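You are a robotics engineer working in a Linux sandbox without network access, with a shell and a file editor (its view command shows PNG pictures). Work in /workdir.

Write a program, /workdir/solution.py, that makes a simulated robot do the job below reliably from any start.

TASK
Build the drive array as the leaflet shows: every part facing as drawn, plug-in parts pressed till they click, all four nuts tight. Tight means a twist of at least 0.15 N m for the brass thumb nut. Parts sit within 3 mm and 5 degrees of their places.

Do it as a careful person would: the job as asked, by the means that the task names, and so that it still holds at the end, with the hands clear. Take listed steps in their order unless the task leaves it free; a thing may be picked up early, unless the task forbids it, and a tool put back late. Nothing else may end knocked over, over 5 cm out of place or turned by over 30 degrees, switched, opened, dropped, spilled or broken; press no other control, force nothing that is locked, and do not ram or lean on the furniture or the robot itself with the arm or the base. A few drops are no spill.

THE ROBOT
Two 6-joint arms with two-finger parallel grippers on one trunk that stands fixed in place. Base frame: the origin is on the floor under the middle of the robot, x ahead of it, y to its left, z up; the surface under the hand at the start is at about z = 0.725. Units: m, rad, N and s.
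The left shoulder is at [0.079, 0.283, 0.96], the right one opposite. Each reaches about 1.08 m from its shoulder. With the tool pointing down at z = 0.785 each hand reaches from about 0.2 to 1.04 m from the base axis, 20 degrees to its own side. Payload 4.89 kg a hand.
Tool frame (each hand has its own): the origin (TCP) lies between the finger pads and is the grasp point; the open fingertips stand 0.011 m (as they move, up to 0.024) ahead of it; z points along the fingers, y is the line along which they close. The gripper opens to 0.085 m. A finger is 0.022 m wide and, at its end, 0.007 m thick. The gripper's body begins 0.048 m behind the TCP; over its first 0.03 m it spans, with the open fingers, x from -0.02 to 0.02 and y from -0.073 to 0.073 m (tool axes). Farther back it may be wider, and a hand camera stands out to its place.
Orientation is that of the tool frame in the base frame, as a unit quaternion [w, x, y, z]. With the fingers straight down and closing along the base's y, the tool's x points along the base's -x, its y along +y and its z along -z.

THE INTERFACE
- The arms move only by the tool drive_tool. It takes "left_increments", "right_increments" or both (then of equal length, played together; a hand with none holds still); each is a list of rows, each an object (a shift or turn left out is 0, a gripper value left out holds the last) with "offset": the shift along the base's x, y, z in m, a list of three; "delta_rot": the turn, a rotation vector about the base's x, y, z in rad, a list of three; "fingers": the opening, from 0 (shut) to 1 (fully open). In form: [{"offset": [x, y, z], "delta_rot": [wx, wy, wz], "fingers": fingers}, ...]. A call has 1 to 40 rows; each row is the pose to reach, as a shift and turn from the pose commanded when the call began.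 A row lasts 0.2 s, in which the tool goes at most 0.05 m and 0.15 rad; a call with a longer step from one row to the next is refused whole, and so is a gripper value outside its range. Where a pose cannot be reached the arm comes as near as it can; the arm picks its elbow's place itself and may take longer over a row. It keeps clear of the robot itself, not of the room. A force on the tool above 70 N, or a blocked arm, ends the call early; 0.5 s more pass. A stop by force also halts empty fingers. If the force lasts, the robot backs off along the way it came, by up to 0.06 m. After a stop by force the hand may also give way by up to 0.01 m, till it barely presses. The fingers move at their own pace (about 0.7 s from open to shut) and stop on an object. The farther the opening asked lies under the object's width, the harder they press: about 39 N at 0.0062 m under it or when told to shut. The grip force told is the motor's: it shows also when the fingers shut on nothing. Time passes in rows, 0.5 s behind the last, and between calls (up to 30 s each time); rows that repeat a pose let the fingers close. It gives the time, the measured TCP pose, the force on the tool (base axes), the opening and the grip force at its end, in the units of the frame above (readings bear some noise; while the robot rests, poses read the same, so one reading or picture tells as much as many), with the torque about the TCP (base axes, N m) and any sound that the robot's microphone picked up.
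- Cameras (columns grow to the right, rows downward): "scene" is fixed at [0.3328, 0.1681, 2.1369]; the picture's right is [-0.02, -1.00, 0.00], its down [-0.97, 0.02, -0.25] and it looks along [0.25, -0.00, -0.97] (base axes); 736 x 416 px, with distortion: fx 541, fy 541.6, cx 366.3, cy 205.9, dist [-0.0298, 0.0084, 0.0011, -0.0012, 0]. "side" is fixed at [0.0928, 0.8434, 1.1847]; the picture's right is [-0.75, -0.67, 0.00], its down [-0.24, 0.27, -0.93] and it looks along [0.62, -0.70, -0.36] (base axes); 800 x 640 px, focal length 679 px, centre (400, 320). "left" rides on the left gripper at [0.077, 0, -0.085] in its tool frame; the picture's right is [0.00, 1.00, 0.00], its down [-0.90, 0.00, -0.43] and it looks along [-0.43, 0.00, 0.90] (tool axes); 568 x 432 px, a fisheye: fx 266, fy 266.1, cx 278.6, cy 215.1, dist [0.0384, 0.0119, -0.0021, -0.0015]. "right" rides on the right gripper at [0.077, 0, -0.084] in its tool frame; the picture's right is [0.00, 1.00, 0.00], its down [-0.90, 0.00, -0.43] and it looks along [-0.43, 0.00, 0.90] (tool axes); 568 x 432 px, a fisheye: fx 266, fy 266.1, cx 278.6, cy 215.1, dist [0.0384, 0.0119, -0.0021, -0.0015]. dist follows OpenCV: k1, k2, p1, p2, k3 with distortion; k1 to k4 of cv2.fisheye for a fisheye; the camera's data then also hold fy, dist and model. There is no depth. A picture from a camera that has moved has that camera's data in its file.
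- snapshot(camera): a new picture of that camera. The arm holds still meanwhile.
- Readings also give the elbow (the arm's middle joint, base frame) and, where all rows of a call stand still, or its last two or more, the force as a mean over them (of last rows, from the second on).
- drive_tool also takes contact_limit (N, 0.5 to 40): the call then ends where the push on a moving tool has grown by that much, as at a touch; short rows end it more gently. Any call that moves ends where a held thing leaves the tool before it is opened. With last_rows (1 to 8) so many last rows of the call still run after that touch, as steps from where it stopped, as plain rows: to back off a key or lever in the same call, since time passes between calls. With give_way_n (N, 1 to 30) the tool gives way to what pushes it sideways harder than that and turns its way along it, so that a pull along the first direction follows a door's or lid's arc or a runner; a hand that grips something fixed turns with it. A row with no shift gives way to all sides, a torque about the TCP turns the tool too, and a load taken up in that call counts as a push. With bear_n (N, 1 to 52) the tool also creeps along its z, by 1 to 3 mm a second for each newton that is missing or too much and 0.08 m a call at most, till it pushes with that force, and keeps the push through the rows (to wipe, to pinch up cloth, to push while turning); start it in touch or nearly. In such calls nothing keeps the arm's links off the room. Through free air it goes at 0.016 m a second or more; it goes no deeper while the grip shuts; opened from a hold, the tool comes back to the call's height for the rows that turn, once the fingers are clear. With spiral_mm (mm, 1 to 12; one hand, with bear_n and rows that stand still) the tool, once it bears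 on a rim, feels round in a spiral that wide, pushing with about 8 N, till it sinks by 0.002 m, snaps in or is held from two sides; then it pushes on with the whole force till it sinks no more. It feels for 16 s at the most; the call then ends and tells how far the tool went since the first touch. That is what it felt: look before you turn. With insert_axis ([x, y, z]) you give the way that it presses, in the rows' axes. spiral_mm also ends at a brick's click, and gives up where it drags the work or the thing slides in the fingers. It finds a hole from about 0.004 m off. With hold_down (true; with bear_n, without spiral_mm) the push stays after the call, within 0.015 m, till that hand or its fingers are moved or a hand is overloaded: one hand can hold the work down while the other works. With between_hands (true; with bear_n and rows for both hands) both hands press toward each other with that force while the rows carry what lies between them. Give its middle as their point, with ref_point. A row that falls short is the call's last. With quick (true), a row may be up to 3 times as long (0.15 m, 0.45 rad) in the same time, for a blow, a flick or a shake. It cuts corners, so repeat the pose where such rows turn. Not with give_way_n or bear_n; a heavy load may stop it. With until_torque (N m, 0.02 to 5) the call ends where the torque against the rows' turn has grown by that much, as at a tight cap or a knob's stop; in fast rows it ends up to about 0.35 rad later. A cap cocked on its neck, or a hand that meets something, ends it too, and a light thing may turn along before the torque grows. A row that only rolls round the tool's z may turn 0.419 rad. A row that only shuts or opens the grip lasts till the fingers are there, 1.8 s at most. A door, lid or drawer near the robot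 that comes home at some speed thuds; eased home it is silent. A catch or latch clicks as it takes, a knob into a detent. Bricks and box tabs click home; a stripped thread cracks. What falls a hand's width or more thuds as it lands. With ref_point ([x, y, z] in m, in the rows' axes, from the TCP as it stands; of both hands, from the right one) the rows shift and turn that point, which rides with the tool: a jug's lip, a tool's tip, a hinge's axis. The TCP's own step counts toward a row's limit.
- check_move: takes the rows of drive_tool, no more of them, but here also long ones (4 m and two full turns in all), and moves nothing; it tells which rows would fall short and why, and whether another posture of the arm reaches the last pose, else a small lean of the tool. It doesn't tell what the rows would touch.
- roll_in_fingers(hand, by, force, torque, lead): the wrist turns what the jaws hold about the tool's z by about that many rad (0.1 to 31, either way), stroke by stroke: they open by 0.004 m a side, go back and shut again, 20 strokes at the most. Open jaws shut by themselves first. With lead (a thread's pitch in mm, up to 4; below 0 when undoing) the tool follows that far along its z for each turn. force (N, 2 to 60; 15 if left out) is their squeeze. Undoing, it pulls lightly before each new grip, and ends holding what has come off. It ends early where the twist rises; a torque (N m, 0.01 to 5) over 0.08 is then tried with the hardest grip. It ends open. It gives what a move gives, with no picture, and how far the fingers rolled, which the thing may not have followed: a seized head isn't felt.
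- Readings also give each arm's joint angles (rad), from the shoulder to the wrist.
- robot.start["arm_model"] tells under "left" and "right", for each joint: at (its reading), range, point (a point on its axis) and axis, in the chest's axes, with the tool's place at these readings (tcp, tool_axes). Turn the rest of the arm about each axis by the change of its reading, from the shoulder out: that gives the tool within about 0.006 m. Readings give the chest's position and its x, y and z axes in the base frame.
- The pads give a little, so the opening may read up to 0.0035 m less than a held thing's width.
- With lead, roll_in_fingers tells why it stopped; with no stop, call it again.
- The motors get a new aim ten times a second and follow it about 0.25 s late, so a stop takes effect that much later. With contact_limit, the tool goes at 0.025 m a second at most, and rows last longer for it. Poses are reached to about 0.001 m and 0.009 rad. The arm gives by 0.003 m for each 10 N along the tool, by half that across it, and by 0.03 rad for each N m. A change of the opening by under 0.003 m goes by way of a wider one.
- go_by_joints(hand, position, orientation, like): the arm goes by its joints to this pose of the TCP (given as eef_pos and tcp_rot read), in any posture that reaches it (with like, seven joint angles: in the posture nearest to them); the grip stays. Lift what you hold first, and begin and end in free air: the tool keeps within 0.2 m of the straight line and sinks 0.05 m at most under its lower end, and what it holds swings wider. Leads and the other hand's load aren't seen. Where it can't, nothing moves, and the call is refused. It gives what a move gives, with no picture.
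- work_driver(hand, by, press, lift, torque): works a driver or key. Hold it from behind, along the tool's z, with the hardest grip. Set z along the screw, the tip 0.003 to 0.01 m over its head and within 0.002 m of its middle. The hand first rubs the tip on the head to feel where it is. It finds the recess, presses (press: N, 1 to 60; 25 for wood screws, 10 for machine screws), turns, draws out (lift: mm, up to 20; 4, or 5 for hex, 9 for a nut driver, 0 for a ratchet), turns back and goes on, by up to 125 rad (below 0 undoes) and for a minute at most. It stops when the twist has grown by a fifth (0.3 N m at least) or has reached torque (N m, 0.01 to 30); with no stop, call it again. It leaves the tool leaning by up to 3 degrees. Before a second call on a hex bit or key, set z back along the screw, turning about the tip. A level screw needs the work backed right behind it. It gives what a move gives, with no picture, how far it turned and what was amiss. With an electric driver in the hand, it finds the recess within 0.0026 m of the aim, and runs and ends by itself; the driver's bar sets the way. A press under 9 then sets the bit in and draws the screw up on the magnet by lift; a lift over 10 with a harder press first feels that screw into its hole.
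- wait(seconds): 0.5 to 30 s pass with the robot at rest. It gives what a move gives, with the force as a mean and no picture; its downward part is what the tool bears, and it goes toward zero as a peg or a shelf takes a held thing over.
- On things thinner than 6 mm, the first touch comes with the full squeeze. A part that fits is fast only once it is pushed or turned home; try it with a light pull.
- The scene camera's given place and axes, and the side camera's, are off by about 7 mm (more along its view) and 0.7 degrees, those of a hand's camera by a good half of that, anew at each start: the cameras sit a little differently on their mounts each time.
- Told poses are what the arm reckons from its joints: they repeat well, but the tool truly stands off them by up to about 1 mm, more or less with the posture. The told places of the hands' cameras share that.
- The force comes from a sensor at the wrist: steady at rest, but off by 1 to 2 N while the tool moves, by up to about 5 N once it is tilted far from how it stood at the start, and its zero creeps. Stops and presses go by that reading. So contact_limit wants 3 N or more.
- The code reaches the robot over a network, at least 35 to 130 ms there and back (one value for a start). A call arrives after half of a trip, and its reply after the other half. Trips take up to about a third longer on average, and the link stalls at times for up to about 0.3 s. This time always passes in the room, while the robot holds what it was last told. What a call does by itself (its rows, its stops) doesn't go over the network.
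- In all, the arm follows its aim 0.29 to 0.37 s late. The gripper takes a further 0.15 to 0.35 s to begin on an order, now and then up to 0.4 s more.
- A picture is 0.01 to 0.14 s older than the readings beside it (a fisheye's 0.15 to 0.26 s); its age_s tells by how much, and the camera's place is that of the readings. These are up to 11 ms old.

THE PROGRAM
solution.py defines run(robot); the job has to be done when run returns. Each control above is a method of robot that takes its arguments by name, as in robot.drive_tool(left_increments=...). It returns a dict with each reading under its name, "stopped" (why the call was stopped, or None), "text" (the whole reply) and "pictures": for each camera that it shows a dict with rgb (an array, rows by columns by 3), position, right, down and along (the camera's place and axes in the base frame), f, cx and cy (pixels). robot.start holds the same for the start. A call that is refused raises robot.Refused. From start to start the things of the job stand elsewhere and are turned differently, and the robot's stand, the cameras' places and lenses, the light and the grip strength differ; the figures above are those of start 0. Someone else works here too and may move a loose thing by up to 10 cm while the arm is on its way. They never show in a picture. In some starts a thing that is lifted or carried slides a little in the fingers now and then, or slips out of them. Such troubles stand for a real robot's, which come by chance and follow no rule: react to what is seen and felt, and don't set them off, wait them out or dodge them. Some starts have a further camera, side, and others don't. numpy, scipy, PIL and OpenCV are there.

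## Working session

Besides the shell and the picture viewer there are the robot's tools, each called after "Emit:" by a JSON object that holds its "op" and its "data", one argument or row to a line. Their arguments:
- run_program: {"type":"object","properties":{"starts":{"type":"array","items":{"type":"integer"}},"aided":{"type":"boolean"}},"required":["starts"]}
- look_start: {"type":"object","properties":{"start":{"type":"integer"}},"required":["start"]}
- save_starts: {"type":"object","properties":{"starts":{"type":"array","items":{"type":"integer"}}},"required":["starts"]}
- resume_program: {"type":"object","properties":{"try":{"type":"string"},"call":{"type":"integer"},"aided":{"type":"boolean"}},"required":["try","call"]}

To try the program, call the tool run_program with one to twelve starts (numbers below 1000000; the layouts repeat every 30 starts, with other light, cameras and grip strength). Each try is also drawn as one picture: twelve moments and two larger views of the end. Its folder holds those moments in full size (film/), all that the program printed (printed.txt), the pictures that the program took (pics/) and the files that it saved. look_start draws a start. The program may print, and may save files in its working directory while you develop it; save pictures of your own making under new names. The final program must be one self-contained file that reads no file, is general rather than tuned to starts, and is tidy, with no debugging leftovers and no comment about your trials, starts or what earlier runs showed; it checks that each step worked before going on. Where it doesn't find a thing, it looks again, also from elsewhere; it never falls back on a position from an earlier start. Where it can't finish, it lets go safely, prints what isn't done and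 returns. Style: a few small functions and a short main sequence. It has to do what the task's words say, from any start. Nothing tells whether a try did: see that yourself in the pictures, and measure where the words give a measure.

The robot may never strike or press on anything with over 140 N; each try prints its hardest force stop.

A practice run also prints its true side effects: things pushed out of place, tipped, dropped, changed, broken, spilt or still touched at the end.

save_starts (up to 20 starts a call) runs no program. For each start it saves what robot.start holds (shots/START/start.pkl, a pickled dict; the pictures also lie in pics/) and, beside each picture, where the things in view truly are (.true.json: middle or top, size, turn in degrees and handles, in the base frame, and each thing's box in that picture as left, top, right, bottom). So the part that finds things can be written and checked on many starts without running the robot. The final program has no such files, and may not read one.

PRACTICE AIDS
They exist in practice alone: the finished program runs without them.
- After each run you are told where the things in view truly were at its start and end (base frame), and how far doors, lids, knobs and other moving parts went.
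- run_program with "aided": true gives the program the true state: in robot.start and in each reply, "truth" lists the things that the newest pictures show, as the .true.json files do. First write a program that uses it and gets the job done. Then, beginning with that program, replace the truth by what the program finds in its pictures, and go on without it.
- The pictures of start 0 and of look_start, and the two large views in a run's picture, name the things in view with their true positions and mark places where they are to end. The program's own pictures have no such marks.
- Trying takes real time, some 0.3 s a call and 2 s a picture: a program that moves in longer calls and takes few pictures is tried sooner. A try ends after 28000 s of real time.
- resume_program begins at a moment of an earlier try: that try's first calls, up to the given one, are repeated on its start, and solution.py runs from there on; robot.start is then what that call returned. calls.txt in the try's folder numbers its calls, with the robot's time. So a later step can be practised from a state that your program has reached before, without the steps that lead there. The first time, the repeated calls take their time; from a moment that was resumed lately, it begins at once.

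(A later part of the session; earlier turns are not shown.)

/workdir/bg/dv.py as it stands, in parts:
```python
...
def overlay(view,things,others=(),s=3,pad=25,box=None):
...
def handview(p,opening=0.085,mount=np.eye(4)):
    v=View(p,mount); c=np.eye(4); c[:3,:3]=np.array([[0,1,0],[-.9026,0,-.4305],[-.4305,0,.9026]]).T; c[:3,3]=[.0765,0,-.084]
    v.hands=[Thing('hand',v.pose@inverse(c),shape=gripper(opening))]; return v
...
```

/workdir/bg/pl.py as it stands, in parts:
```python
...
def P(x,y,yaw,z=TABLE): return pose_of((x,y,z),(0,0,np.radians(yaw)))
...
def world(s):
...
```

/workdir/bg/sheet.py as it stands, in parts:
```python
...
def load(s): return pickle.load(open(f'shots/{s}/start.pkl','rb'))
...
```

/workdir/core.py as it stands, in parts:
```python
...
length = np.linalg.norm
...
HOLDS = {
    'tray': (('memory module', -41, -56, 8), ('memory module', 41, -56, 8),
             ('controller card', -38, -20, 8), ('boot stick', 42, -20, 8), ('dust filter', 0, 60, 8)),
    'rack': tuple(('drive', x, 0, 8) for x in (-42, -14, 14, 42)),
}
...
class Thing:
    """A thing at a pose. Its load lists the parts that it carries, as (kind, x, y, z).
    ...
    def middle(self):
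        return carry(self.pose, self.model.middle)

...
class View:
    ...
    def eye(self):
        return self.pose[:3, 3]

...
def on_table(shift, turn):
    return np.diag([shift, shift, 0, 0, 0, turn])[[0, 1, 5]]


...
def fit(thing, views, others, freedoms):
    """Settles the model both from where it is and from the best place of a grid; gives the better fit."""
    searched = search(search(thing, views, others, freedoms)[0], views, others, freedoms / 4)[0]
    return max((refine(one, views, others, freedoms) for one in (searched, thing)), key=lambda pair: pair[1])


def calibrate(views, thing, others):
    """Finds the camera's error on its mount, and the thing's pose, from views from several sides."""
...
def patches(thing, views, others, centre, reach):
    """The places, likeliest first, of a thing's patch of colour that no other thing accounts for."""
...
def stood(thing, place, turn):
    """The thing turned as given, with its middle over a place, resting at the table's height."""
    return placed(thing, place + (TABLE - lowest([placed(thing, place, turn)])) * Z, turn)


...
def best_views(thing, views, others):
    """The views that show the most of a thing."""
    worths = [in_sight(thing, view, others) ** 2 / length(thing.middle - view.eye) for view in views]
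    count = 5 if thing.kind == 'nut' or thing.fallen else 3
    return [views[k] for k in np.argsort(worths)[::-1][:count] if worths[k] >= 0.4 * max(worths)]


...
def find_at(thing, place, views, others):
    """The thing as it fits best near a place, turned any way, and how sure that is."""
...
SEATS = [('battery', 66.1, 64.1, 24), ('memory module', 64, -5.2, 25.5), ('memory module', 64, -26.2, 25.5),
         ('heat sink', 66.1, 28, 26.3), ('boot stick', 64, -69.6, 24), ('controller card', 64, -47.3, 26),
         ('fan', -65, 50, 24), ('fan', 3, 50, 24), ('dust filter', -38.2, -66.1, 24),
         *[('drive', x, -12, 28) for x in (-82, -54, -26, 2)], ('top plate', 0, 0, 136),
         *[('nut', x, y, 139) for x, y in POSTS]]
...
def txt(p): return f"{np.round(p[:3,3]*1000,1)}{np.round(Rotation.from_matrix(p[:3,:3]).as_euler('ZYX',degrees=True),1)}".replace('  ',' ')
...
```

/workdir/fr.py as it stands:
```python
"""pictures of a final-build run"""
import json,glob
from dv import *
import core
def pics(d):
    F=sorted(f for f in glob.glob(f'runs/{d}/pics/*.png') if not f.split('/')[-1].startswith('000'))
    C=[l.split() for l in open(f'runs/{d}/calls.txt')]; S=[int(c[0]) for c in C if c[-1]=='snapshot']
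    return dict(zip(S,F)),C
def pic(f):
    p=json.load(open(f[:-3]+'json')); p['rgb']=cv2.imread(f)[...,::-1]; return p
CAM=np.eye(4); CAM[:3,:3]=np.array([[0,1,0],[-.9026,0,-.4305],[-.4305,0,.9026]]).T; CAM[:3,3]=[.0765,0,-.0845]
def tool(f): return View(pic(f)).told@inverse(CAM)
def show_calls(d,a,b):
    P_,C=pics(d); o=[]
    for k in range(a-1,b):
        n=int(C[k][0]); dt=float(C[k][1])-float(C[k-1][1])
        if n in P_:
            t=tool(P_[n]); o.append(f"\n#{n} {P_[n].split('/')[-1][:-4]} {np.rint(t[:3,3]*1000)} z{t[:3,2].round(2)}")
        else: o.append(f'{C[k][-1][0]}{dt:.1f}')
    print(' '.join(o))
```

```bash
cd /workdir && export OMP_NUM_THREADS=1 OPENBLAS_NUM_THREADS=1; cat src/c_xfind.py
```

```text
# ---------------------------------------------------------------- finding things

# The patch that gives a thing away: its colour, its height and its half width (mm).
MARKS = {'base': (GREEN, 23, 70), 'tray': (SLATE, 8, 60), 'rack': (SLATE, 30, 50),
         'top plate': (STEEL, 3, 60), 'heat sink': (COPPER, 18, 16), 'battery': (YELLOW, 15, 11),
         'fan': (BLACK, 35, 14), 'nut': (BRASS, 11, 8), 'memory module': (BLUE, 12, 18),
         'boot stick': (PURPLE, 12, 9), 'controller card': (RED, 12, 25), 'dust filter': (DARK, 12, 30),
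         'drive': ((.3, .36, .38), 15, 30)}
LEANS = {'fan': (0, 1.05, -1.05)}
PITCHES = {'rack': 0.028, 'top plate': 0.009}
SURE, CERTAIN, LIKELY = 0.35, {'fan': 0.7, 'rack': 0.38}, {'drive': 0.2}
SPREAD = np.random.default_rng(0).uniform(-0.5, 0.5, (600, 3))


def spots_in(thing, count, margin=0.0):
    return carry(thing.pose, thing.model.middle + (thing.model.size + margin) * SPREAD[:count])


def table_grid(centre, reach, cell, height=0.0):
    steps = np.arange(-reach, reach + cell / 2, cell)
    return np.stack(np.meshgrid(centre[0] + steps, centre[1] + steps, TABLE + height), -1)[:, :, 0]


def tone(colours):
    """Hue and saturation, with lightness counting for less."""
    level = np.mean(colours, -1, keepdims=True)
    return np.concatenate([(colours - level) / (level + 0.1), 0.4 * np.log(level + 0.1)], -1)


def likeness(seen, colour, behind):
    """Near 1 where what is seen differs from what lies behind as the colour does, else near 0."""
    change, expected = tone(seen) - tone(behind), tone(colour) - tone(behind)
    aligned = np.maximum((unit(change) * unit(expected)).sum(-1), 0) ** 8
    ratio = length(change, axis=-1) / (length(expected, axis=-1) + 0.02)
    return aligned * np.minimum(np.minimum(1.6 * ratio, 2 / (ratio + 0.01)), 1)


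def agreement(thing, views, others):
    """How well the pictures show the thing's colours in its place (0 to 1)."""
    spots, likes = spots_in(thing, 600), []
    for view in views:
        colour, behind = view.expects(spots, [thing, *others])[1], view.expects(spots, others)[1]
        seen, inside = view.shows(spots)
        telling, glint = length(colour - behind, axis=1) > 0.15, seen.mean(1) > 1.03
        likes += list(likeness(seen, colour, behind)[inside & telling & ~glint])
    return np.mean(likes) if len(likes) > 30 else 0.0


def in_sight(thing, view, others):
    """The share of a thing that a view shows."""
    spots = spots_in(thing, 60)
    return np.mean(view.shows(spots)[1] & ~view.expects(spots, others)[0])


def bare(places, radius, views, others):
    """The share of a ring around each place that shows the white table or a known thing."""
    angles = np.linspace(0, 2 * np.pi, 12, False)[:, None]
    rings = places[:, None] * (1, 1, 0) + radius * (np.cos(angles) * X + np.sin(angles) * Y) + TABLE * Z
    white, weight = 0.0, 0.01
    for view in views:
        (seen, inside), (hidden, behind, steep) = view.shows(rings), view.expects(rings, others)
        worth = inside * np.where(hidden, 0.2, 1) * steep * np.isfinite(behind[..., 0])
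        white += worth * (hidden | (seen.min(-1) > np.maximum(0.55, 0.8 * seen.max(-1))))
        weight += worth
    return (white / weight).mean(1)


def standing_out(kind, views, others, grid, cell):
    """How much more the pictures show a kind's colour at each place than around it."""
    (colour, _, half), like, weight = MARKS[kind], 0, 0.3
    for view in views:
        (seen, inside), (hidden, behind, steep) = view.shows(grid), view.expects(grid, others)
        like += (inside & ~hidden) * steep * np.nan_to_num(likeness(seen, np.array(colour), behind))
        weight += (inside & ~hidden) * steep
    near, wide = (cv2.GaussianBlur(like / weight, (0, 0), spread * half * MM / cell) for spread in (0.7, 2.2))
    return near - 1.3 * wide


def patches(thing, views, others, centre, reach):
    """The places, likeliest first, of a thing's patch of colour that no other thing accounts for."""
    _, height, half = MARKS[thing.kind]
    cell, heights = max(half * MM / 3, reach / 120), np.array([12, 35, 60, 85] if thing.fallen else [height]) * MM
    layers = [standing_out(thing.kind, views, others, table_grid(centre, reach, cell, up), cell) for up in heights]
    best, grid = np.max(layers, 0), table_grid(centre, reach, cell) + heights[np.argmax(layers, 0), None] * Z
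    peaks = (best == cv2.dilate(best, np.ones((7, 7)))) & (best > 0.015)
    places = grid[peaks][np.argsort(-best[peaks])]
    return places[bare(places, thing.model.radius + 0.015, views, others) > 0.3] if len(places) else []


def placed(thing, middle, turn):
    return thing.at(pose_of(middle) @ turn @ pose_of(-thing.model.middle))


def stood(thing, place, turn):
    """The thing turned as given, with its middle over a place, resting at the table's height."""
    return placed(thing, place + (TABLE - lowest([placed(thing, place, turn)])) * Z, turn)


def askew(thing):
    """The turn that would lay a thing level on its nearest side."""
    return swing_between(thing.pose[:3, :3] @ RESTS[thing.rest, 2, :3], Z)


def settled(thing):
    """The thing laid level, and on the table, if it all but lies so."""
    if length(askew(thing)) < max(0.07, 0.003 / thing.model.radius):
        thing = placed(thing, thing.middle, pose_of(turn=askew(thing)) @ turn_of(thing.pose))
    return stood(thing, thing.middle, turn_of(thing.pose)) if lowest([thing]) < TABLE + 0.0025 else thing


def tumbling(thing, shift, turn):
    """The freedoms of a fallen part. A nut keeps to the rest that it is on."""
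    return any_way(shift, turn)[[0, 1, 2, 5] if thing.kind == 'nut' else slice(6)]


def best_views(thing, views, others):
    """The views that show the most of a thing."""
    worths = [in_sight(thing, view, others) ** 2 / length(thing.middle - view.eye) for view in views]
    count = 5 if thing.kind == 'nut' or thing.fallen else 3
    return [views[k] for k in np.argsort(worths)[::-1][:count] if worths[k] >= 0.4 * max(worths)]


def slid(thing, views, others):
    """The thing slid over the table to where the pictures are most like it, and how like that is."""
    cell, likes = thing.model.radius / 26, 0
    steps, rim = int(14 + 0.01 / cell), 2 * int(0.012 / cell) + 1
    wide = table_grid(thing.middle, (34 + steps) * cell, cell, thing.middle[2] - TABLE)
    near = wide[steps:-steps, steps:-steps]
    for view in views:
        covered = np.isfinite(cast(view.eye, unit(near - view.eye).reshape(-1, 3), [thing])[0])
        covered = cv2.dilate(np.uint8(covered.reshape(near.shape[:2])), np.ones((rim, rim))) > 0
        expected = np.ones(near.shape)
        expected[covered] = view.expects(near[covered], [thing, *others])[1]
        known = np.float32(covered & np.isfinite(expected[..., 0]) & view.shows(near)[1])
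        if known.sum() > 200:
            seen, expected = (cv2.GaussianBlur(np.float32(tone(colours)), (0, 0), 1.2)
                              for colours in (view.shows(wide)[0], np.nan_to_num(expected, nan=0.4)))
            like = cv2.matchTemplate(seen, expected, cv2.TM_CCOEFF_NORMED, mask=known)
            likes += np.where(abs(like) <= 1, like, 0) / len(views)
    row, column = np.subtract(divmod(np.argmax(likes), 2 * steps + 1), steps)
    return thing.at(shifted(thing.pose, cell * np.array([column, row, 0]))), np.max(likes)


def facing(thing, views, others, lead):
    """The thing, which starts with a lead, or the same turned half round: whichever the hues show."""
    twin, spots = thing.at(thing.pose @ pose_of(turn=np.pi * Z)), spots_in(thing, 600)
    for view in views:
        seen, inside = view.shows(spots)
        seen, own, other = (tone(colours)[inside, :3] for colours in (
            seen, *(view.expects(spots, [one, *others])[1] for one in (thing, twin))))
        lead += np.nansum(length(seen - other, axis=1) - length(seen - own, axis=1))
        lead += 2 * np.nansum(seen * (own - other))
    return thing if lead >= 0 else twin


def finned(sink, views):
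    """The heat sink, turned so that its fins run along its y."""
    top, lead = carry(sink.pose, table_grid((0, 0), 0.015, MM, sink.model.size[2] - TABLE)), 0.0
    for view in views:
        seen, inside = view.shows(top)
        along_x, along_y = (np.median(abs(np.diff(seen.sum(-1).mean(axis), 2))) for axis in (0, 1))
        lead += (along_x - along_y) * inside.all()
    return sink if lead >= 0 else sink.at(sink.pose @ pose_of(turn=np.pi / 2 * Z))


def judged(thing, views, others, freedoms, lead=0.0):
    """The thing fitted to the pictures' edges, and how sure it is that it is there (0 to 1)."""
    thing, share = fit(thing, views, others, freedoms)
    if thing.kind in ('rack', 'battery', 'fan') and (twin := facing(thing, views, others, lead)) is not thing:
        thing, share = refine(twin, views, others, freedoms)
    for step in np.array([1, -1]) * PITCHES[thing.kind] if thing.kind in PITCHES else ():
        while (beside := refine(thing.at(thing.pose @ pose_of(step * X)), views, others, freedoms))[1] > share:
            thing, share = beside
    if thing.kind == 'fan' or thing.fallen:
        thing = settled(refine(thing, views, others, tumbling(thing, 0.006, 0.15))[0])
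        thing, share = refine(thing, views, others, freedoms)
    if thing.kind == 'heat sink':
        thing = finned(thing, views)
    thing.parts=(share,agreement(thing, views, others))  # DBG
    return thing, share * np.sqrt(agreement(thing, views, others)) * plausible(thing, views, others)


def plausible(thing, views, others):
    """0 for a thing that is hidden, afloat or inside another; little for a small one amid unknown things."""
    apart, alike = gap(thing, others), [other for other in others if other.kind == thing.kind]
    if apart < -0.012 or gap(thing, alike) < -0.004 or min(apart, lowest([thing]) - TABLE) > 0.008:
        return 0.0
    if max(in_sight(thing, view, others) for view in views) < 0.45:
        return 0.0
    ring = bare(thing.middle[None], thing.model.radius + 0.015, views, others)[0]
    return min(ring / 0.85, 1) ** 2 if thing.model.radius < 0.03 else 1.0


def colour_gauge(view, others, place, reach):
    """A function that tells how much better a thing near a place accounts for the colours than the others do."""
    corners = view.project(place + reach * np.vstack([np.eye(3), -np.eye(3)]))
    low, high = np.clip([corners.min(0), corners.max(0)], 0, view.image.shape[1::-1])
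    pixels = np.stack(np.meshgrid(*np.linspace(low, high, 56).T), -1)
    rays, inside = view.rays(pixels).reshape(-1, 3), view.inside(pixels).ravel()
    farthest, behind = view.meets(rays, others)
    known = tone(behind)
    changes = tone(view.colours(pixels)).reshape(-1, 4) - known

    def gain(thing, worst):
        depth, colour = cast(view.eye, rays, [thing])
        hit = inside & (depth < farthest)
        change, expected = changes[hit], tone(colour[hit]) - known[hit]
        ratio = np.clip((change * expected).sum(1) / ((expected ** 2).sum(1) + 1e-6), 0.5, 1.4)[:, None]
        before, after = np.minimum(length([change, change - ratio * expected], axis=2), 0.5)
        return np.nansum(np.maximum(before - after, worst))

    return gain


def climbed(things, merit, random):
    """The best of the things after random steps uphill; the steps shrink, and so does the field."""
    field = [(merit(thing), thing) for thing in things]
    for count, scale in zip(np.repeat((24, 12, 6, 3, 1), 3), np.geomspace(1, 0.04, 15)):
        field = sorted(field, key=lambda pair: -pair[0])[:count]
        for k in np.arange(96) % count:
            best, thing = field[k]
            freedoms = tumbling(thing, thing.model.radius / 7, 0.3)
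            thing = thing.at(moved(thing, freedoms, scale * random.normal(size=len(freedoms))))
            thing = thing.at(shifted(thing.pose, max(TABLE - lowest([thing]), 0) * Z))
            if (worth := merit(thing)) > best:
                field[k] = worth, thing
    return field[0][1]


def tumbled(thing, place, views, others):
    """The part, lying any way near a place, as it best accounts for the pictures' colours.

    Of poses that look alike, the one that is least turned from the part's last is taken.
    """
    random, nut = np.random.default_rng(0), thing.kind == 'nut'
    gauges = [colour_gauge(view, others, place, thing.model.radius + 0.03) for view in views]

    def merit(one, worst):
        return sum(gauge(one, worst) for gauge in gauges) * (1 - 0.012 * length(turn_between(thing.pose, one.pose)))

    def strewn(middle, scatter, lean, count):
        return [placed(thing, middle + random.uniform(-scatter, scatter, 3), pose_of(turn=random.uniform(0, 7) * Z)
                       @ pose_of(turn=random.uniform(-lean, lean) * X) @ random.choice(NUT_RESTS if nut else RESTS))
                for _ in range(count)]

    starts = strewn(place, 0.02, 0, 500) + strewn(place, 0.02, 0 if nut else 0.8, 500)
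    best = climbed(starts, lambda one: merit(one, -0.1), random)
    starts = strewn(best.middle, MM, 0, 200) if nut else [
        placed(thing, best.middle, turn_of(best.pose) @ pose_of(turn=turn))
        for turn in Rotation.create_group('O').as_rotvec()]
    return climbed(starts, lambda one: merit(one, -0.5), random)


def find_at(thing, place, views, others):
    """The thing as it fits best near a place, turned any way, and how sure that is."""
    turns, radius, found = 24, thing.model.radius, [(thing, 0.0)]
    if thing.fallen:
        seen, sure = judged(tumbled(thing, place, views, others), views, others, on_table(0.004, 0.1), lead=25)
        found.append((seen, 1.3 * sure))
    for lean in LEANS.get(thing.kind, [0]):
        if max(sure for _, sure in found) > 0.7:
            break
        guesses = [stood(thing, place, pose_of(turn=2 * np.pi * k / turns * Z) @ pose_of(turn=lean * X))
                   for k in range(turns // SYMMETRY.get(thing.kind, 1))]
        for shown, keep in ((views[:2], 6), (views, 3)):
            ranked = sorted((slid(guess, shown, others) for guess in guesses), key=lambda pair: -pair[1])
            guesses = [guess for guess, like in ranked[:keep] if like > max(0.2, 0.8 * ranked[0][1])]
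        found += [judged(guess, views, others, on_table(0.004 + radius / 20, np.pi / turns)) for guess in guesses]
    return max(found, key=lambda pair: pair[1])


def find_all(thing, count, views, others, centre, reach):
    """Up to so many things of a kind within reach of a place on the table."""
    certain, likely = [], []
    thing.spare=[]  # DBG
    for place in patches(thing, views, others, centre, reach)[:6 + 3 * count]:
        if len(certain) < count and all(length(place - one.middle) > one.model.radius for one in certain):
            shown = best_views(stood(thing, place, np.eye(4)), views, others + certain)
            one, sure = find_at(thing, place, shown, others + certain)
            if sure > CERTAIN.get(thing.kind, 0.45):
                certain.append(one)
            elif sure > SURE:
                likely.append((sure, one))
            else: thing.spare.append(one)  # DBG
    found = certain + [one for _, one in sorted(likely, key=lambda pair: -pair[0])]
    thing.spare+=found[count:]  # DBG
    return [one for k, one in enumerate(found) if gap(one, found[:k]) > -0.006][:count]


def find_leaflet(base, views, offsets):
    """The leaflet, which leans back behind the base, near one of these offsets along it."""
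    upright = base.pose @ pose_of((0, 0.126, 0), 1.016 * X) @ pose_of(0.15 * Y)
    leeway = np.hstack([base.pose[:3, :2].T * [[0.025], [0.02]], np.zeros((2, 3))])
    return max((search(Thing('leaflet', upright @ pose_of(x * X)), views, [base], leeway)
                for x in offsets), key=lambda found: found[1])[0]
```

```bash
cd /workdir && export OMP_NUM_THREADS=1 OPENBLAS_NUM_THREADS=1; python -c "
from fr import *
import sys
P_,C=pics('019_start297'); print(len(C)); show_calls('019_start297',len(C)-105,len(C)-55)
P_,C=pics('019_start291'); print(len(C)); show_calls('019_start291',300,len(C))
" | cut -c1-150
```

```text
381

#276 317_left [938. 608. 911.] z[ 0. -0. -1.] d5.2 d1.5 
#279 320_left [1033.  648.  912.] z[ 0.38  0.1  -0.92] d1.8 d2.2 
#282 323_left [933. 637. 911.] z[-0. -0. -1.] d3.3 
#284 325_left [943. 586. 911.] z[-0.  0. -1.] d3.6 
#286 327_left [938. 607. 911.] z[-0. -0. -1.] d35.2 d1.6 
#289 331_left [732. 517. 972.] z[-0.  0. -1.] d2.1 
#291 333_left [693. 285. 972.] z[-0.  0. -1.] d2.4 
#293 335_left [709.  17. 971.] z[ 0.  0. -1.] d2.0 
#295 337_left [ 721. -164.  971.] z[ 0.   -0.01 -1.  ] d32.7 
#297 339_left [ 734. -162.  942.] z[ 0. -0. -1.] d1.8 
#299 341_left [663. -36. 941.] z[-0.    0.01 -1.  ] d3.8 
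#301 344_left [843. 267. 941.] z[-0.  0. -1.] d5.1 d3.4 
#304 347_left [684. 567. 941.] z[-0. -0. -1.] d31.0 d3.4 
#307 350_left [931. 644. 911.] z[-0. -0. -1.] d3.8 
#309 353_left [947. 568. 912.] z[-0.  0. -1.] d3.8 
#311 355_left [939. 601. 912.] z[ 0.  0. -1.] d35.2 d1.4 
#314 358_left [749. 524. 972.] z[-0.  0. -1.] d2.2 
#316 360_left [686. 297. 971.] z[ 0.   -0.01 -1.  ] d2.4 
#318 362_left [710.  19. 971.] z[-0.  0. -1.] d1.8 
#320 364_left [ 748. -130.  971.] z[ 0.    0.01 -1.  ] d32.8 
#322 367_left [ 725. -173.  941.] z[-0.  0. -1.] d2.0 
#324 369_left [677. -31. 942.] z[ 0. -0. -1.] d5.2 d2.5
493
d1.5 
#301 343_left [668. -40. 910.] z[-0.  0. -1.] d2.0 
#303 345_left [668. -39. 874.] z[-0.   -0.01 -1.  ] d4.0 d1.5 d1.8 d3.1 
#308 350_left [ 783.  184. 1002.] z[-0.  0. -1.] d7.1 
#310 352_left [783. 184. 912.] z[-0. -0. -1.] d5.6 d4.4 d1.7 d1.8 d2.3 
#316 359_left [666. -12. 922.] z[ 0.01  0.01 -1.  ] d2.2 
#318 361_left [667. -11. 875.] z[-0. -0. -1.] d3.9 d1.3 d1.9 d1.8 d1.3 d0.9 d1.7 
#326 369_left [566.  -5. 923.] z[ 0. -0. -1.] d3.7 
#328 371_left [690. -59. 914.] z[-0.  0. -1.] d5.1 d3.5 
#331 374_left [768.  39. 914.] z[-0.01  0.   -1.  ] d35.1 d1.7 
#334 378_left [732. 514. 974.] z[-0.01 -0.   -1.  ] d2.3 
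#336 380_left [681. 272. 974.] z[-0.  0. -1.] d2.3 
#338 382_left [701.  14. 974.] z[-0.    0.01 -1.  ] d1.7 
#340 384_left [ 738. -141.  974.] z[-0. -0. -1.] d32.6 
#342 386_left [ 723. -174.  944.] z[-0. -0. -1.] d1.9 
#344 388_left [688. -36. 944.] z[ 0. -0. -1.] d5.1 d2.9 
#347 392_left [849. 274. 944.] z[-0.  0. -1.] d3.9 
#349 394_left [680. 543. 944.] z[-0. -0. -1.] d30.9 d3.7 
#352 397_left [596.  13. 914.] z[ 0.  0. -1.] d3.9 
#354 399_left [674. -41. 914.] z[ 0.01  0.01 -1.  ] d5.1 d3.2 
#357 403_left [791.  28. 914.] z[ 0. -0. -1.] d35.0 d1.3 
#360 406_left [722. 525. 974.] z[ 0.  0. -1.] d2.2 
#362 408_left [692. 282. 974.] z[ 0.  0. -1.] d2.6 
#364 410_left [712.  -6. 973.] z[-0.  0. -1.] d1.7 
#366 412_left [ 727. -155.  974.] z[-0. -0. -1.] d35.1 
#368 415_left [926. 658. 914.] z[-0. -0. -1.] d5.1 d1.5 
#371 418_left [942. 586. 913.] z[-0.  0. -1.] d5.1 d1.9 
#374 421_left [1052.  646.  915.] z[ 0.57  0.01 -0.82] d1.9 d2.0 
#377 424_left [926. 656. 915.] z[ 0. -0. -1.] d3.7 
#379 426_left [944. 580. 913.] z[-0. -0. -1.] d3.3 
#381 428_left [941. 596. 914.] z[ 0. -0. -1.] d35.1 d1.3 
#384 432_left [757. 533. 974.] z[ 0.    0.01 -1.  ] d2.3 
#386 434_left [664. 280. 973.] z[ 0. -0. -1.] d2.4 
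#388 436_left [694.   8. 974.] z[-0.  0. -1.] d1.8 
#390 438_left [ 744. -134.  973.] z[-0.    0.01 -1.  ] d30.8 d7.8 d5.2 d1.7 
#395 443_right [ 741. -548.  925.] z[-0.  0. -1.] d5.1 d1.3 
#398 447_right [ 544. -517.  915.] z[ 0.  0. -1.] d2.5 
#400 449_right [ 610. -525.  920.] z[ 0.54 -0.16 -0.83] d2.1 d5.8 d2.3 
#404 453_right [ 763. -542.  924.] z[-0. -0. -1.] d3.1 
#406 455_right [ 672. -458.  915.] z[-0.  0. -1.] d3.9 
#408 457_right [ 546. -523.  915.] z[-0.  0. -1.] d35.0 
#410 459_right [566. 300. 975.] z[-0.   -0.01 -1.  ] d1.6 
#412 461_right [630. 251. 975.] z[-0.  0. -1.] d2.3 
#414 463_right [694. -13. 975.] z[ 0.  0. -1.] d1.9 
#416 465_right [ 777. -194.  975.] z[-0.  0. -1.] d30.8 d4.3 d4.1 
#420 470_left [922. 673. 914.] z[ 0.  0. -1.] d5.1 d1.4 
#423 473_left [950. 532. 914.] z[ 0.  0. -1.] d2.2 
#425 475_left [1034.  623.  915.] z[ 0.46 -0.34 -0.82] d2.1 d5.0 d2.5 
#429 479_left [922. 669. 919.] z[ 0.  0. -1.] d4.1 
#431 481_left [947. 555. 914.] z[-0.01 -0.   -1.  ] d3.1 
#433 483_left [952. 527. 913.] z[-0.01  0.   -1.  ] d34.7 
#435 486_left [743. 536. 974.] z[ 0.  0. -1.] d2.5 
#437 488_left [660. 262. 974.] z[-0. -0. -1.] d2.3 
#439 490_left [690.   4. 974.] z[-0.  0. -1.] d2.0 
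#441 492_left [ 724. -158.  974.] z[-0.    0.01 -1.  ] d32.8 
#443 494_left [ 721. -177.  943.] z[-0. -0. -1.] d1.7 
#445 496_left [659. -32. 944.] z[ 0.  0. -1.] d3.9 
#447 498_left [854. 251. 944.] z[-0. -0. -1.] d5.1 d3.1 
#450 501_left [688. 545. 944.] z[-0.  0. -1.] d30.9 d3.7 
#453 505_left [920. 679. 914.] z[-0.  0. -1.] d3.3 
#455 507_left [947. 562. 915.] z[-0.    0.01 -1.  ] d3.5 
#457 509_left [950. 542. 914.] z[-0.    0.01 -1.  ] d34.6 
#459 511_left [748. 538. 974.] z[-0.01 -0.   -1.  ] d2.3 
#461 513_left [662. 287. 974.] z[ 0.  0. -1.] d2.5 
#463 515_left [697.  -3. 973.] z[-0. -0. -1.] d1.7 
#465 517_left [ 736. -144.  974.] z[-0.  0. -1.] d32.6 
#467 520_left [ 738. -157.  943.] z[-0.  0. -1.] d1.9 
#469 522_left [672. -55. 945.] z[ 0.  0. -1.] d5.1 d2.7 
#472 525_left [820. 241. 944.] z[-0.  0. -1.] d3.7 
#474 527_left [703. 544. 944.] z[-0. -0. -1.] d30.8 d3.5 
#477 530_left [558.  55. 914.] z[ 0. -0. -1.] d3.5 
#479 532_left [641. -47. 914.] z[-0.  0. -1.] d5.1 d3.3 
#482 535_left [763. -27. 914.] z[-0.  0. -1.] d35.1 d1.6 
#485 539_left [756. 532. 974.] z[-0. -0. -1.] d2.3 
#487 541_left [678. 266. 974.] z[ 0.  0. -1.] d2.3 
#489 543_left [707.  17. 974.] z[-0.  0. -1.] d1.9 
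#491 545_left [ 727. -154.  974.] z[ 0. -0. -1.] d30.8 d4.9
```

```bash
cd /workdir && export OMP_NUM_THREADS=1 OPENBLAS_NUM_THREADS=1; python -c "
from fr import *
show_calls('019_start297',222,278)
def sheet(d,ns,out):
    P_,C=pics(d); I=[cv2.imread(P_[n]) for n in ns]
    for i,n in zip(I,ns): cv2.putText(i,str(n),(10,30),0,1,(0,0,255),2)
    while len(I)%3: I.append(I[0]*0)
    cv2.imwrite(out,np.vstack([np.hstack(I[k:k+3]) for k in range(0,len(I),3)]))
sheet('019_start291',[316,318,326,328,331,338,368,374,400],'v/s291.png')
" | cut -c1-150
```

```text
#222 258_right [730. 195. 965.] z[ 0.    0.2  -0.98] d7.3 
#224 260_right [731. 195. 860.] z[ 0.    0.2  -0.98] d4.5 d2.3 d3.4 d1.9 d2.3 d5.3 d1.0 d4.4 
#233 270_left [650. -45. 921.] z[-0.  0. -1.] d3.2 
#235 272_left [651. -45. 872.] z[-0.  0. -1.] d5.5 d1.3 d2.0 d3.3 
#240 277_left [786. 243. 999.] z[-0. -0. -1.] d7.0 
#242 280_left [785. 242. 909.] z[ 0.  0. -1.] d5.2 d4.4 d1.4 d1.9 d2.9 
#248 286_left [648. -74. 920.] z[ 0. -0. -1.] d2.8 
#250 288_left [648. -74. 872.] z[-0.  0. -1.] d5.0 d1.5 d2.0 d3.1 d1.3 d0.9 d1.8 
#258 297_left [658. 170. 921.] z[ 0. -0. -1.] d3.9 
#260 299_left [781. 101. 911.] z[ 0. -0. -1.] d2.8 
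#262 301_left [884. 169. 912.] z[ 0.  0. -1.] d35.2 d1.1 
#265 305_left [721. 506. 972.] z[-0. -0. -1.] d2.4 
#267 307_left [680. 266. 971.] z[-0.    0.01 -1.  ] d2.4 
#269 309_left [681.  20. 971.] z[ 0. -0. -1.] d2.0 
#271 311_left [ 731. -152.  971.] z[ 0.  0. -1.] d35.3 
#273 314_left [930. 647. 912.] z[ 0. -0. -1.] d5.2 d1.4 
#276 317_left [938. 608. 911.] z[ 0. -0. -1.] d5.2 d1.5
```

View /workdir/v/s291.png

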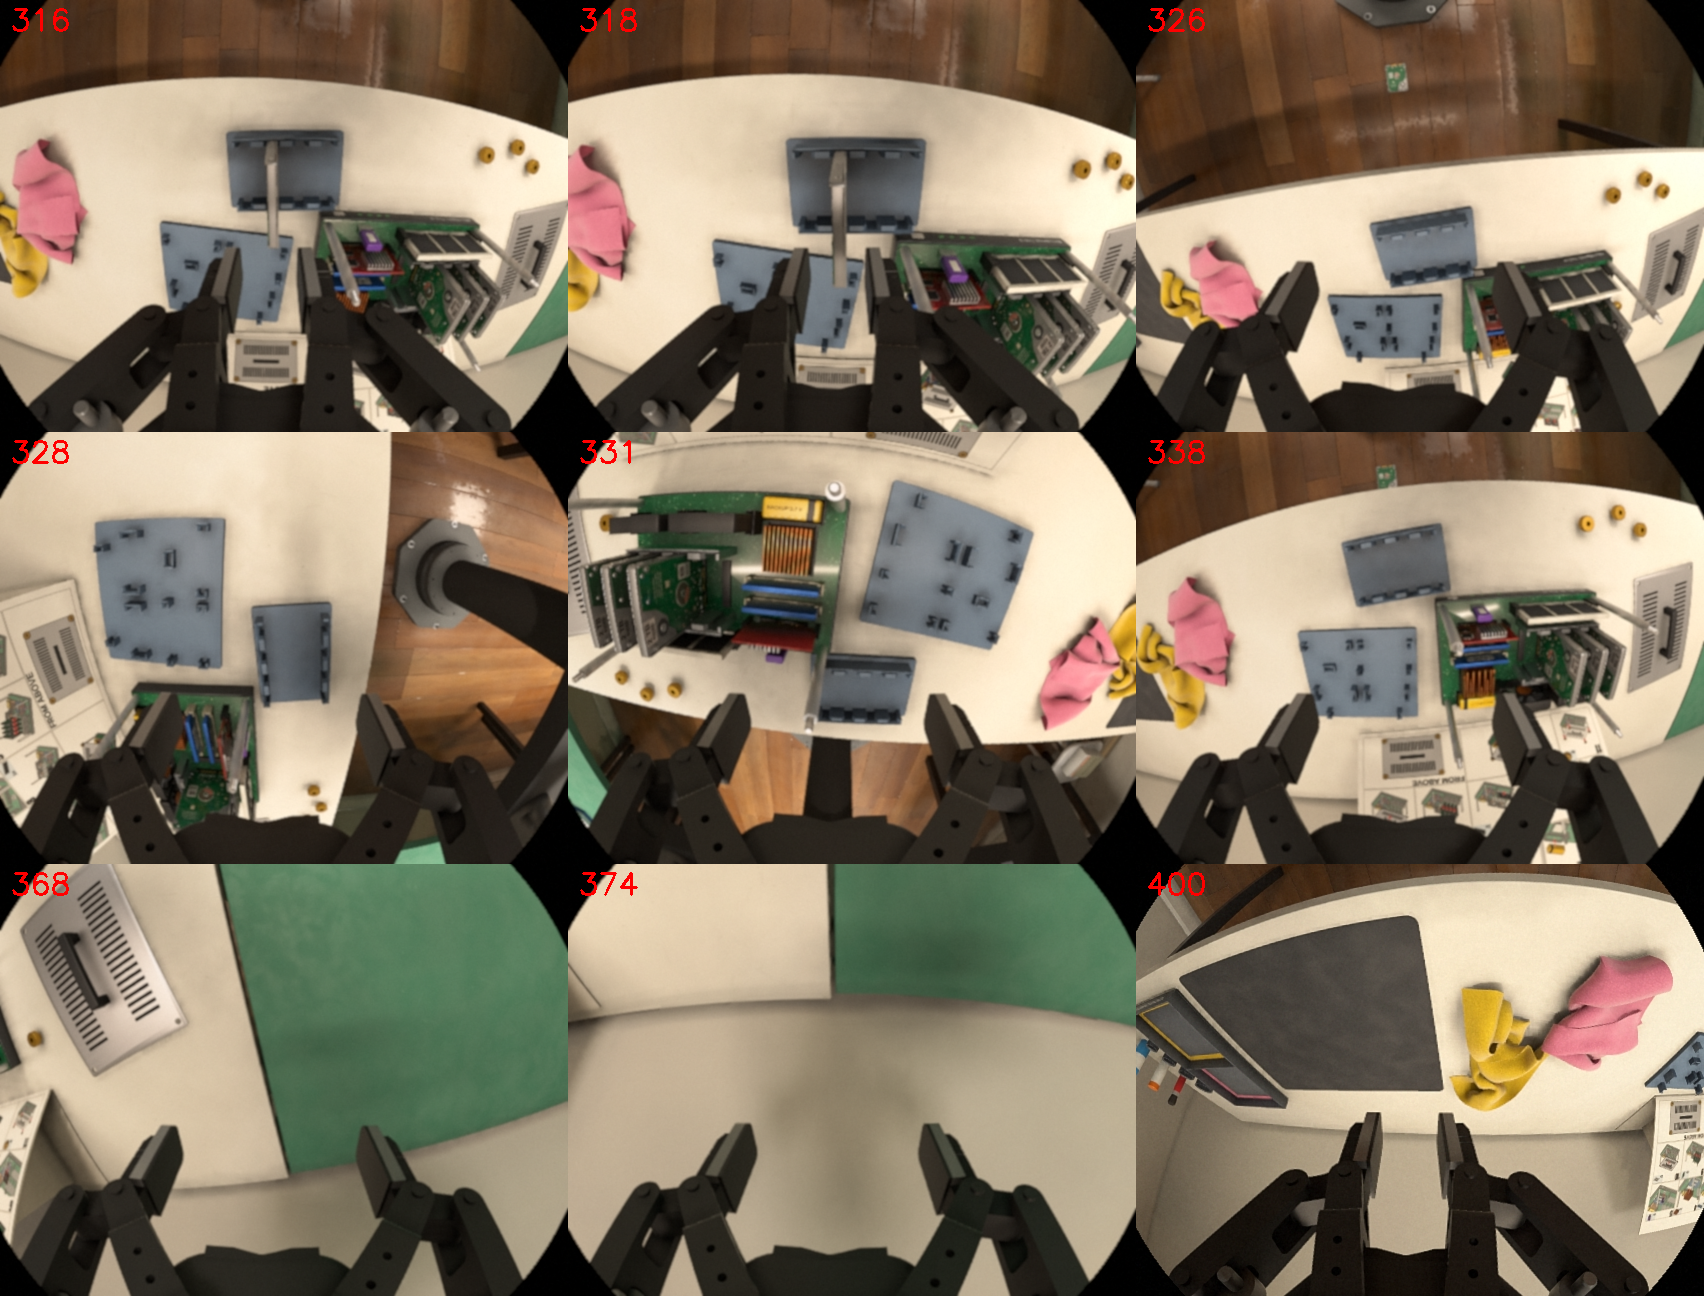

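```bash
cd /workdir && export OMP_NUM_THREADS=1 OPENBLAS_NUM_THREADS=1; cat >> fr.py <<'E'
def sheet(d,ns,out):
    P_,C=pics(d); I=[cv2.imread(P_[n]) for n in ns]
    for i,n in zip(I,ns): cv2.putText(i,str(n),(10,30),0,1,(0,0,255),2)
    while len(I)%3: I.append(I[0]*0)
    cv2.imwrite(out,np.vstack([np.hstack(I[k:k+3]) for k in range(0,len(I),3)]))
E
python -c "
from fr import *
sheet('019_start297',[258,260,262,267,269,299],'v/s297.png')
"; sed -n 1,85p src/c_vision.py; grep -h "'drive'" runs/01[4-8]_start*/notes.txt | head -0; grep -l "drive slipped" runs/*/notes.txt runs/*/printed.txt
```

```text
# ---------------------------------------------------------------- fitting models to pictures

class View:
    """A picture, scaled so that the table is white, with its camera."""

    def __init__(self, picture, mount=None, hands=()):
        self.told = pose_of(picture['position'])
        self.told[:3, :3] = Rotation.from_matrix(
            np.column_stack([picture[axis] for axis in ('right', 'down', 'along')])).as_matrix()
        self.pose, self.hands = self.told if mount is None else self.told @ mount, list(hands)
        self.focus = np.array([picture['f'], picture.get('fy', picture['f'])])
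        self.centre = np.array([picture['cx'], picture['cy']])
        self.fisheye = picture.get('model') == 'fisheye'
        self.dist = np.array(picture.get('dist', np.zeros(5)), float)
        rgb = cv2.GaussianBlur(picture['rgb'].astype(np.float32), (0, 0), 0.7)
        pixels = rgb[::4, ::4].reshape(-1, 3)
        lightness = pixels.min(1)
        low, high = np.percentile(lightness, (80, 92))
        self.image = rgb / np.median(pixels[(lightness >= low) & (lightness <= high)], axis=0)

    @property
    def eye(self):
        return self.pose[:3, 3]

    def distort(self, flat):
        """Points of the ideal picture plane as the lens shows them."""
        k, square = self.dist, (flat ** 2).sum(-1, keepdims=True)
        if self.fisheye:
            return flat * (1 + square * (k[0] + square * (k[1] + square * (k[2] + square * k[3]))))
        return (flat * (1 + square * (k[0] + square * (k[1] + square * k[4])))
                + 2 * flat * (flat @ k[[3, 2]])[..., None] + square * k[[3, 2]])

    def project(self, points):
        local = (points - self.eye) @ self.pose[:3, :3]
        flat, ahead = local[..., :2], local[..., 2:]
        if self.fisheye:
            flat = unit(flat) * np.arctan2(length(flat, axis=-1, keepdims=True), ahead)
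        else:
            flat = flat / np.maximum(ahead, 1e-3)
        return self.distort(flat) * self.focus + self.centre

    def rays(self, pixels):
        shown = flat = (pixels - self.centre) / self.focus
        for _ in range(6):
            flat = flat + shown - self.distort(flat)
        angle = length(flat, axis=-1, keepdims=True)
        angle = angle if self.fisheye else np.arctan(angle)
        return np.concatenate([unit(flat) * np.sin(angle), np.cos(angle)], -1) @ self.pose[:3, :3].T

    def inside(self, pixels):
        inside = ((pixels > 3) & (pixels < np.array(self.image.shape[1::-1]) - 4)).all(-1)
        return inside & (length(pixels - self.centre, axis=-1) < 280) if self.fisheye else inside

    def colours(self, pixels):
        pixels = np.asarray(pixels, np.float32)
        return cv2.remap(self.image, pixels, None, cv2.INTER_LINEAR, borderMode=cv2.BORDER_REPLICATE)

    def shows(self, points):
        """The colour seen towards each point, and whether it is in the picture."""
        pixels = self.project(points)
        return self.colours(pixels.reshape(-1, *pixels.shape[-2:])).reshape(points.shape), self.inside(pixels)

    def meets(self, rays, things):
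        """How far each ray goes, and the colour that it meets: as in a thing's album, where that shows it."""
        depth, colour = cast(self.eye, rays, [*things, *self.hands])
        for thing in (thing for thing in things if thing.album):
            unloaded, into = Thing(thing.kind, thing.pose), inverse(thing.pose)
            todo = np.flatnonzero(np.isfinite(depth) & (cast(self.eye, rays, [unloaded])[0] == depth))
            for view, then in sorted(thing.album, key=lambda old: length(old[0].eye - carry(old[1] @ into, self.eye))):
                if todo.size:
                    points = carry(then @ into, self.eye + rays[todo] * depth[todo, None])
                    seen, inside = view.shows(points)
                    shown = inside & ~view.expects(points, [unloaded.at(then)])[0]
                    colour[todo[shown]], todo = seen[shown], todo[~shown]
        return depth, colour

    def expects(self, points, things):
        """For each point: whether the things hide it, the colour they show, how steeply it is seen."""
        away = points - self.eye
        depth, colour = self.meets(unit(away).reshape(-1, 3), things)
        hidden = depth.reshape(away.shape[:-1]) < length(away, axis=-1) - 0.005
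        return hidden, colour.reshape(away.shape), -unit(away)[..., 2]


runs/014_start163/notes.txt
runs/014_start168/notes.txt
runs/015_start205/notes.txt
runs/018_start246/notes.txt
runs/014_start163/printed.txt
runs/014_start168/printed.txt
runs/015_start205/printed.txt
runs/018_start246/printed.txt
runs/019_start291/printed.txt
runs/019_start297/printed.txt
```

View /workdir/v/s297.png

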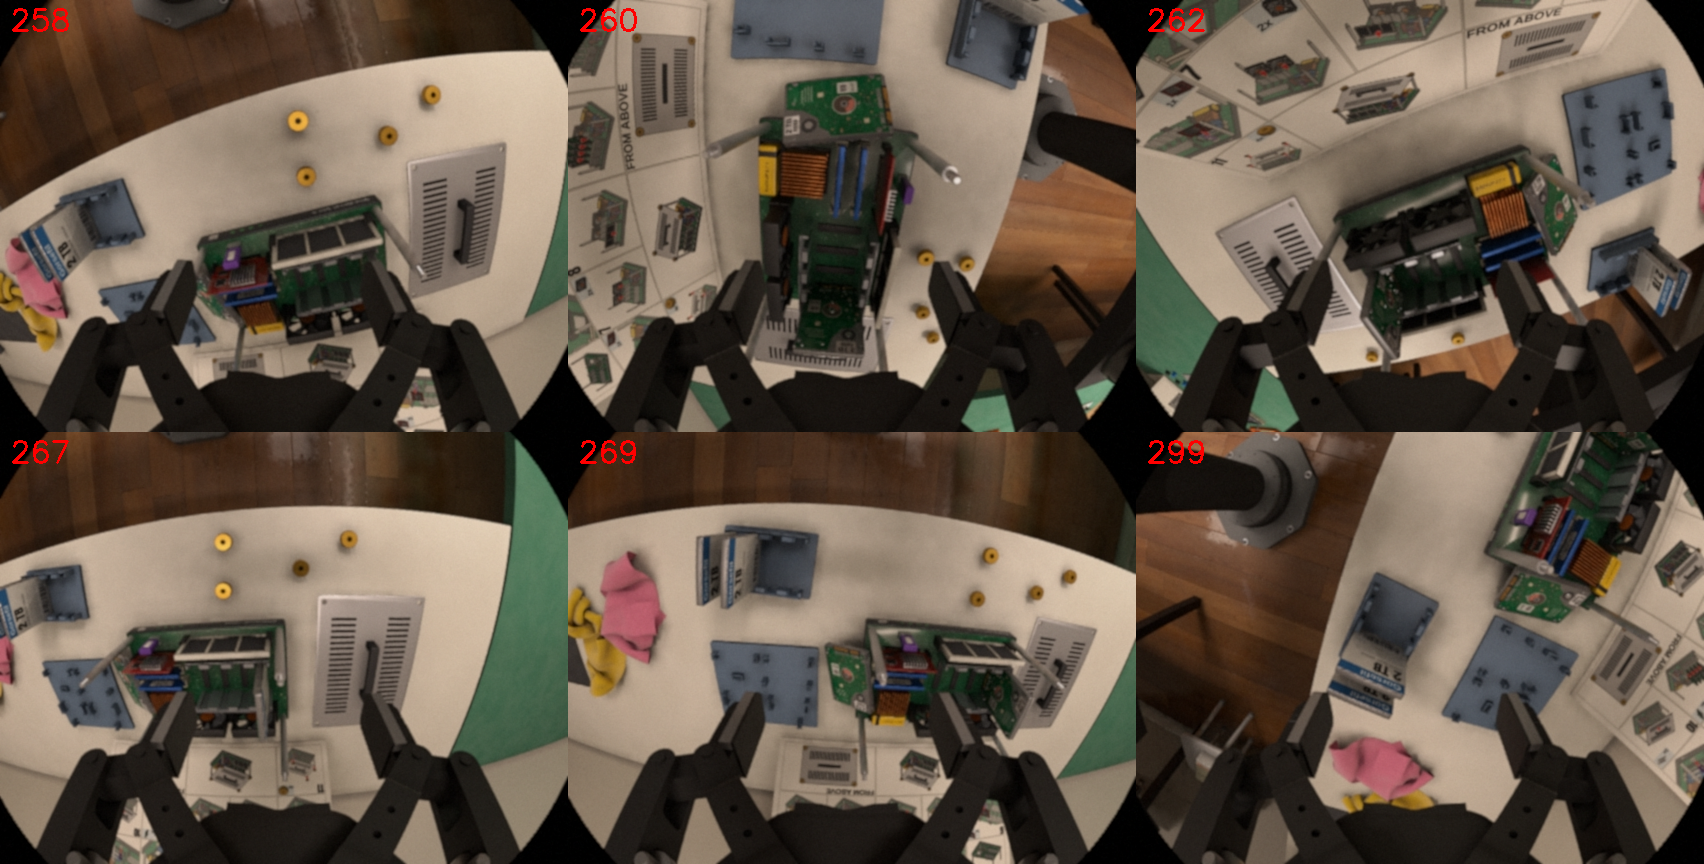

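```bash
cd /workdir && export OMP_NUM_THREADS=1 OPENBLAS_NUM_THREADS=1; cat > t13.py <<'E'
from fr import *
import pl,time
d='019_start297'; P_,C=pics(d); ns=sorted(P_)
print([(n,P_[n].split('/')[-1][4:5]) for n in ns[:28]])
b=pl.world(27)
L=[n for n in ns[:22] if 'left' in P_[n]][:7]; print(L)
V=[handview(pic(P_[n])) for n in L]
base=b.base; base.pose=fit(base,V,[],on_table(.012,.05))[0].pose
mount,seen=calibrate(V,base,[]); base.pose=seen.pose; print(txt(base))
V=[handview(pic(P_[n]),mount=mount) for n in L]; base.album=[(v,base.pose) for v in V]
base.load=tuple(SEATS[:10])
things=[t for t in b.things if t.kind not in('fan','battery','heat sink')]
W={n:handview(pic(P_[n]),mount=mount) for n in (258,260,262,265,267,269,271,297,299,301,304)}
for t in things:
    if t.kind=='tray': t.load=()
    if t.kind=='rack': t.load=HOLDS['rack'][2:]
    if t.kind in('tray','rack','top plate','base'):
        s,sh=fit(t,list(W.values()),[o for o in things if o is not t],on_table(.012,.08)); print(txt(t),txt(s),sh); t.pose=s.pose
pickle.dump(([(t.kind,t.pose,t.load) for t in things],base.album,W),open('s297.pkl','wb'))
E
python t13.py; cat > t14.py <<'E'
from fr import *
import time,sys
T,album,W=pickle.load(open('s297.pkl','rb')); things=[Thing(*t) for t in T]; things[0].album=album
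dr=Thing('drive',P(.785,.17,-90,.9),fallen=True)
for ns,c,r in (((258,260,262),dr.middle,.18),((258,260,262,265,267,269,271),things[0].middle,.6)):
    V=[W[n] for n in ns]; t0=time.time()
    pl=patches(dr,V,things,c,r); print(np.round(pl[:9],3))
    for p in pl[:9]:
        if length(p[:2]-(.799,.029))<.06:
            shown=best_views(stood(dr,p,np.eye(4)),V,things); one,sure=find_at(dr,p,shown,things)
            print(txt(one),one.middle.round(3),sure,getattr(one,'parts',0),time.time()-t0)
            cv2.imwrite('v/o297.png',np.hstack([cv2.resize(overlay(v,[one],things),(400,400)) for v in shown]))
E
python t14.py
```

```text
[(3, 's'), (5, 'r'), (7, 'r'), (9, 'r'), (12, 'r'), (14, 'r'), (16, 'r'), (18, 'r'), (21, 'l'), (23, 'l'), (26, 'l'), (28, 'l'), (30, 'l'), (32, 'l'), (34, 'l'), (36, 'l'), (38, 'l'), (40, 'l'), (42, 'l'), (44, 'l'), (47, 'l'), (50, 'l'), (52, 'l'), (59, 'l'), (62, 'l'), (64, 'l'), (69, 'l'), (72, 'l')]
[21, 23, 26, 28, 30, 32, 34]
base [815.6 150.3 725. ] [-89.98   0.     0.  ]
base [815.6 150.3 725. ] [-89.98   0.     0.  ] base [795.8 160.2 725. ] [-90.42   0.     0.  ] 0.5071428571428571
tray [ 840. -100.  725.] [-90.   0.   0.] tray [ 839.2 -100.1  725. ] [-89.93   0.     0.  ] 0.7649318896262661
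rack [644.5 -88.  725. ] [-95.   0.   0.] rack [644.5 -87.1 725. ] [-95.53   0.     0.  ] 0.5288505224897774
top plate [802. 396. 725.] [179.   0.   0.] top plate [801.9 397.1 725. ] [178.63   0.     0.  ] 0.8478481870552355
[[ 0.605 -0.01   0.81 ]
 [ 0.965  0.16   0.76 ]
 [ 0.775  0.08   0.785]
 [ 0.785  0.01   0.737]
 [ 0.765  0.35   0.76 ]
 [ 0.895  0.23   0.737]
 [ 0.865  0.35   0.737]
 [ 0.605  0.35   0.737]
 [ 0.685  0.18   0.737]]
drive [785. 170. 900.] [-90.   0.   0.] [0.785 0.17  0.95 ] 0.0 0 12.422075748443604
drive [791.3 -43.2 729.8] [-43.99   0.1   -7.8 ] [ 0.796 -0.038  0.779] 0.09628998067983106 (np.float64(0.2733333333333333), np.float64(0.12410149228718051)) 31.466221570968628
[[ 0.646 -0.07   0.737]
 [ 0.946  0.17   0.785]
 [ 0.756  0.09   0.81 ]
 [ 0.786  0.01   0.737]
 [ 1.026 -0.11   0.81 ]
 [ 0.776  0.39   0.76 ]
 [ 1.106  0.64   0.737]
 [ 0.736  0.44   0.737]
 [ 0.956  0.29   0.76 ]]
drive [740.1 -41.7 725. ] [-37.02  -0.    -0.  ] [ 0.74  -0.042  0.775] 0.05540226118719713 (np.float64(0.11646063760572543), np.float64(0.226306305014347)) 42.02159905433655
```

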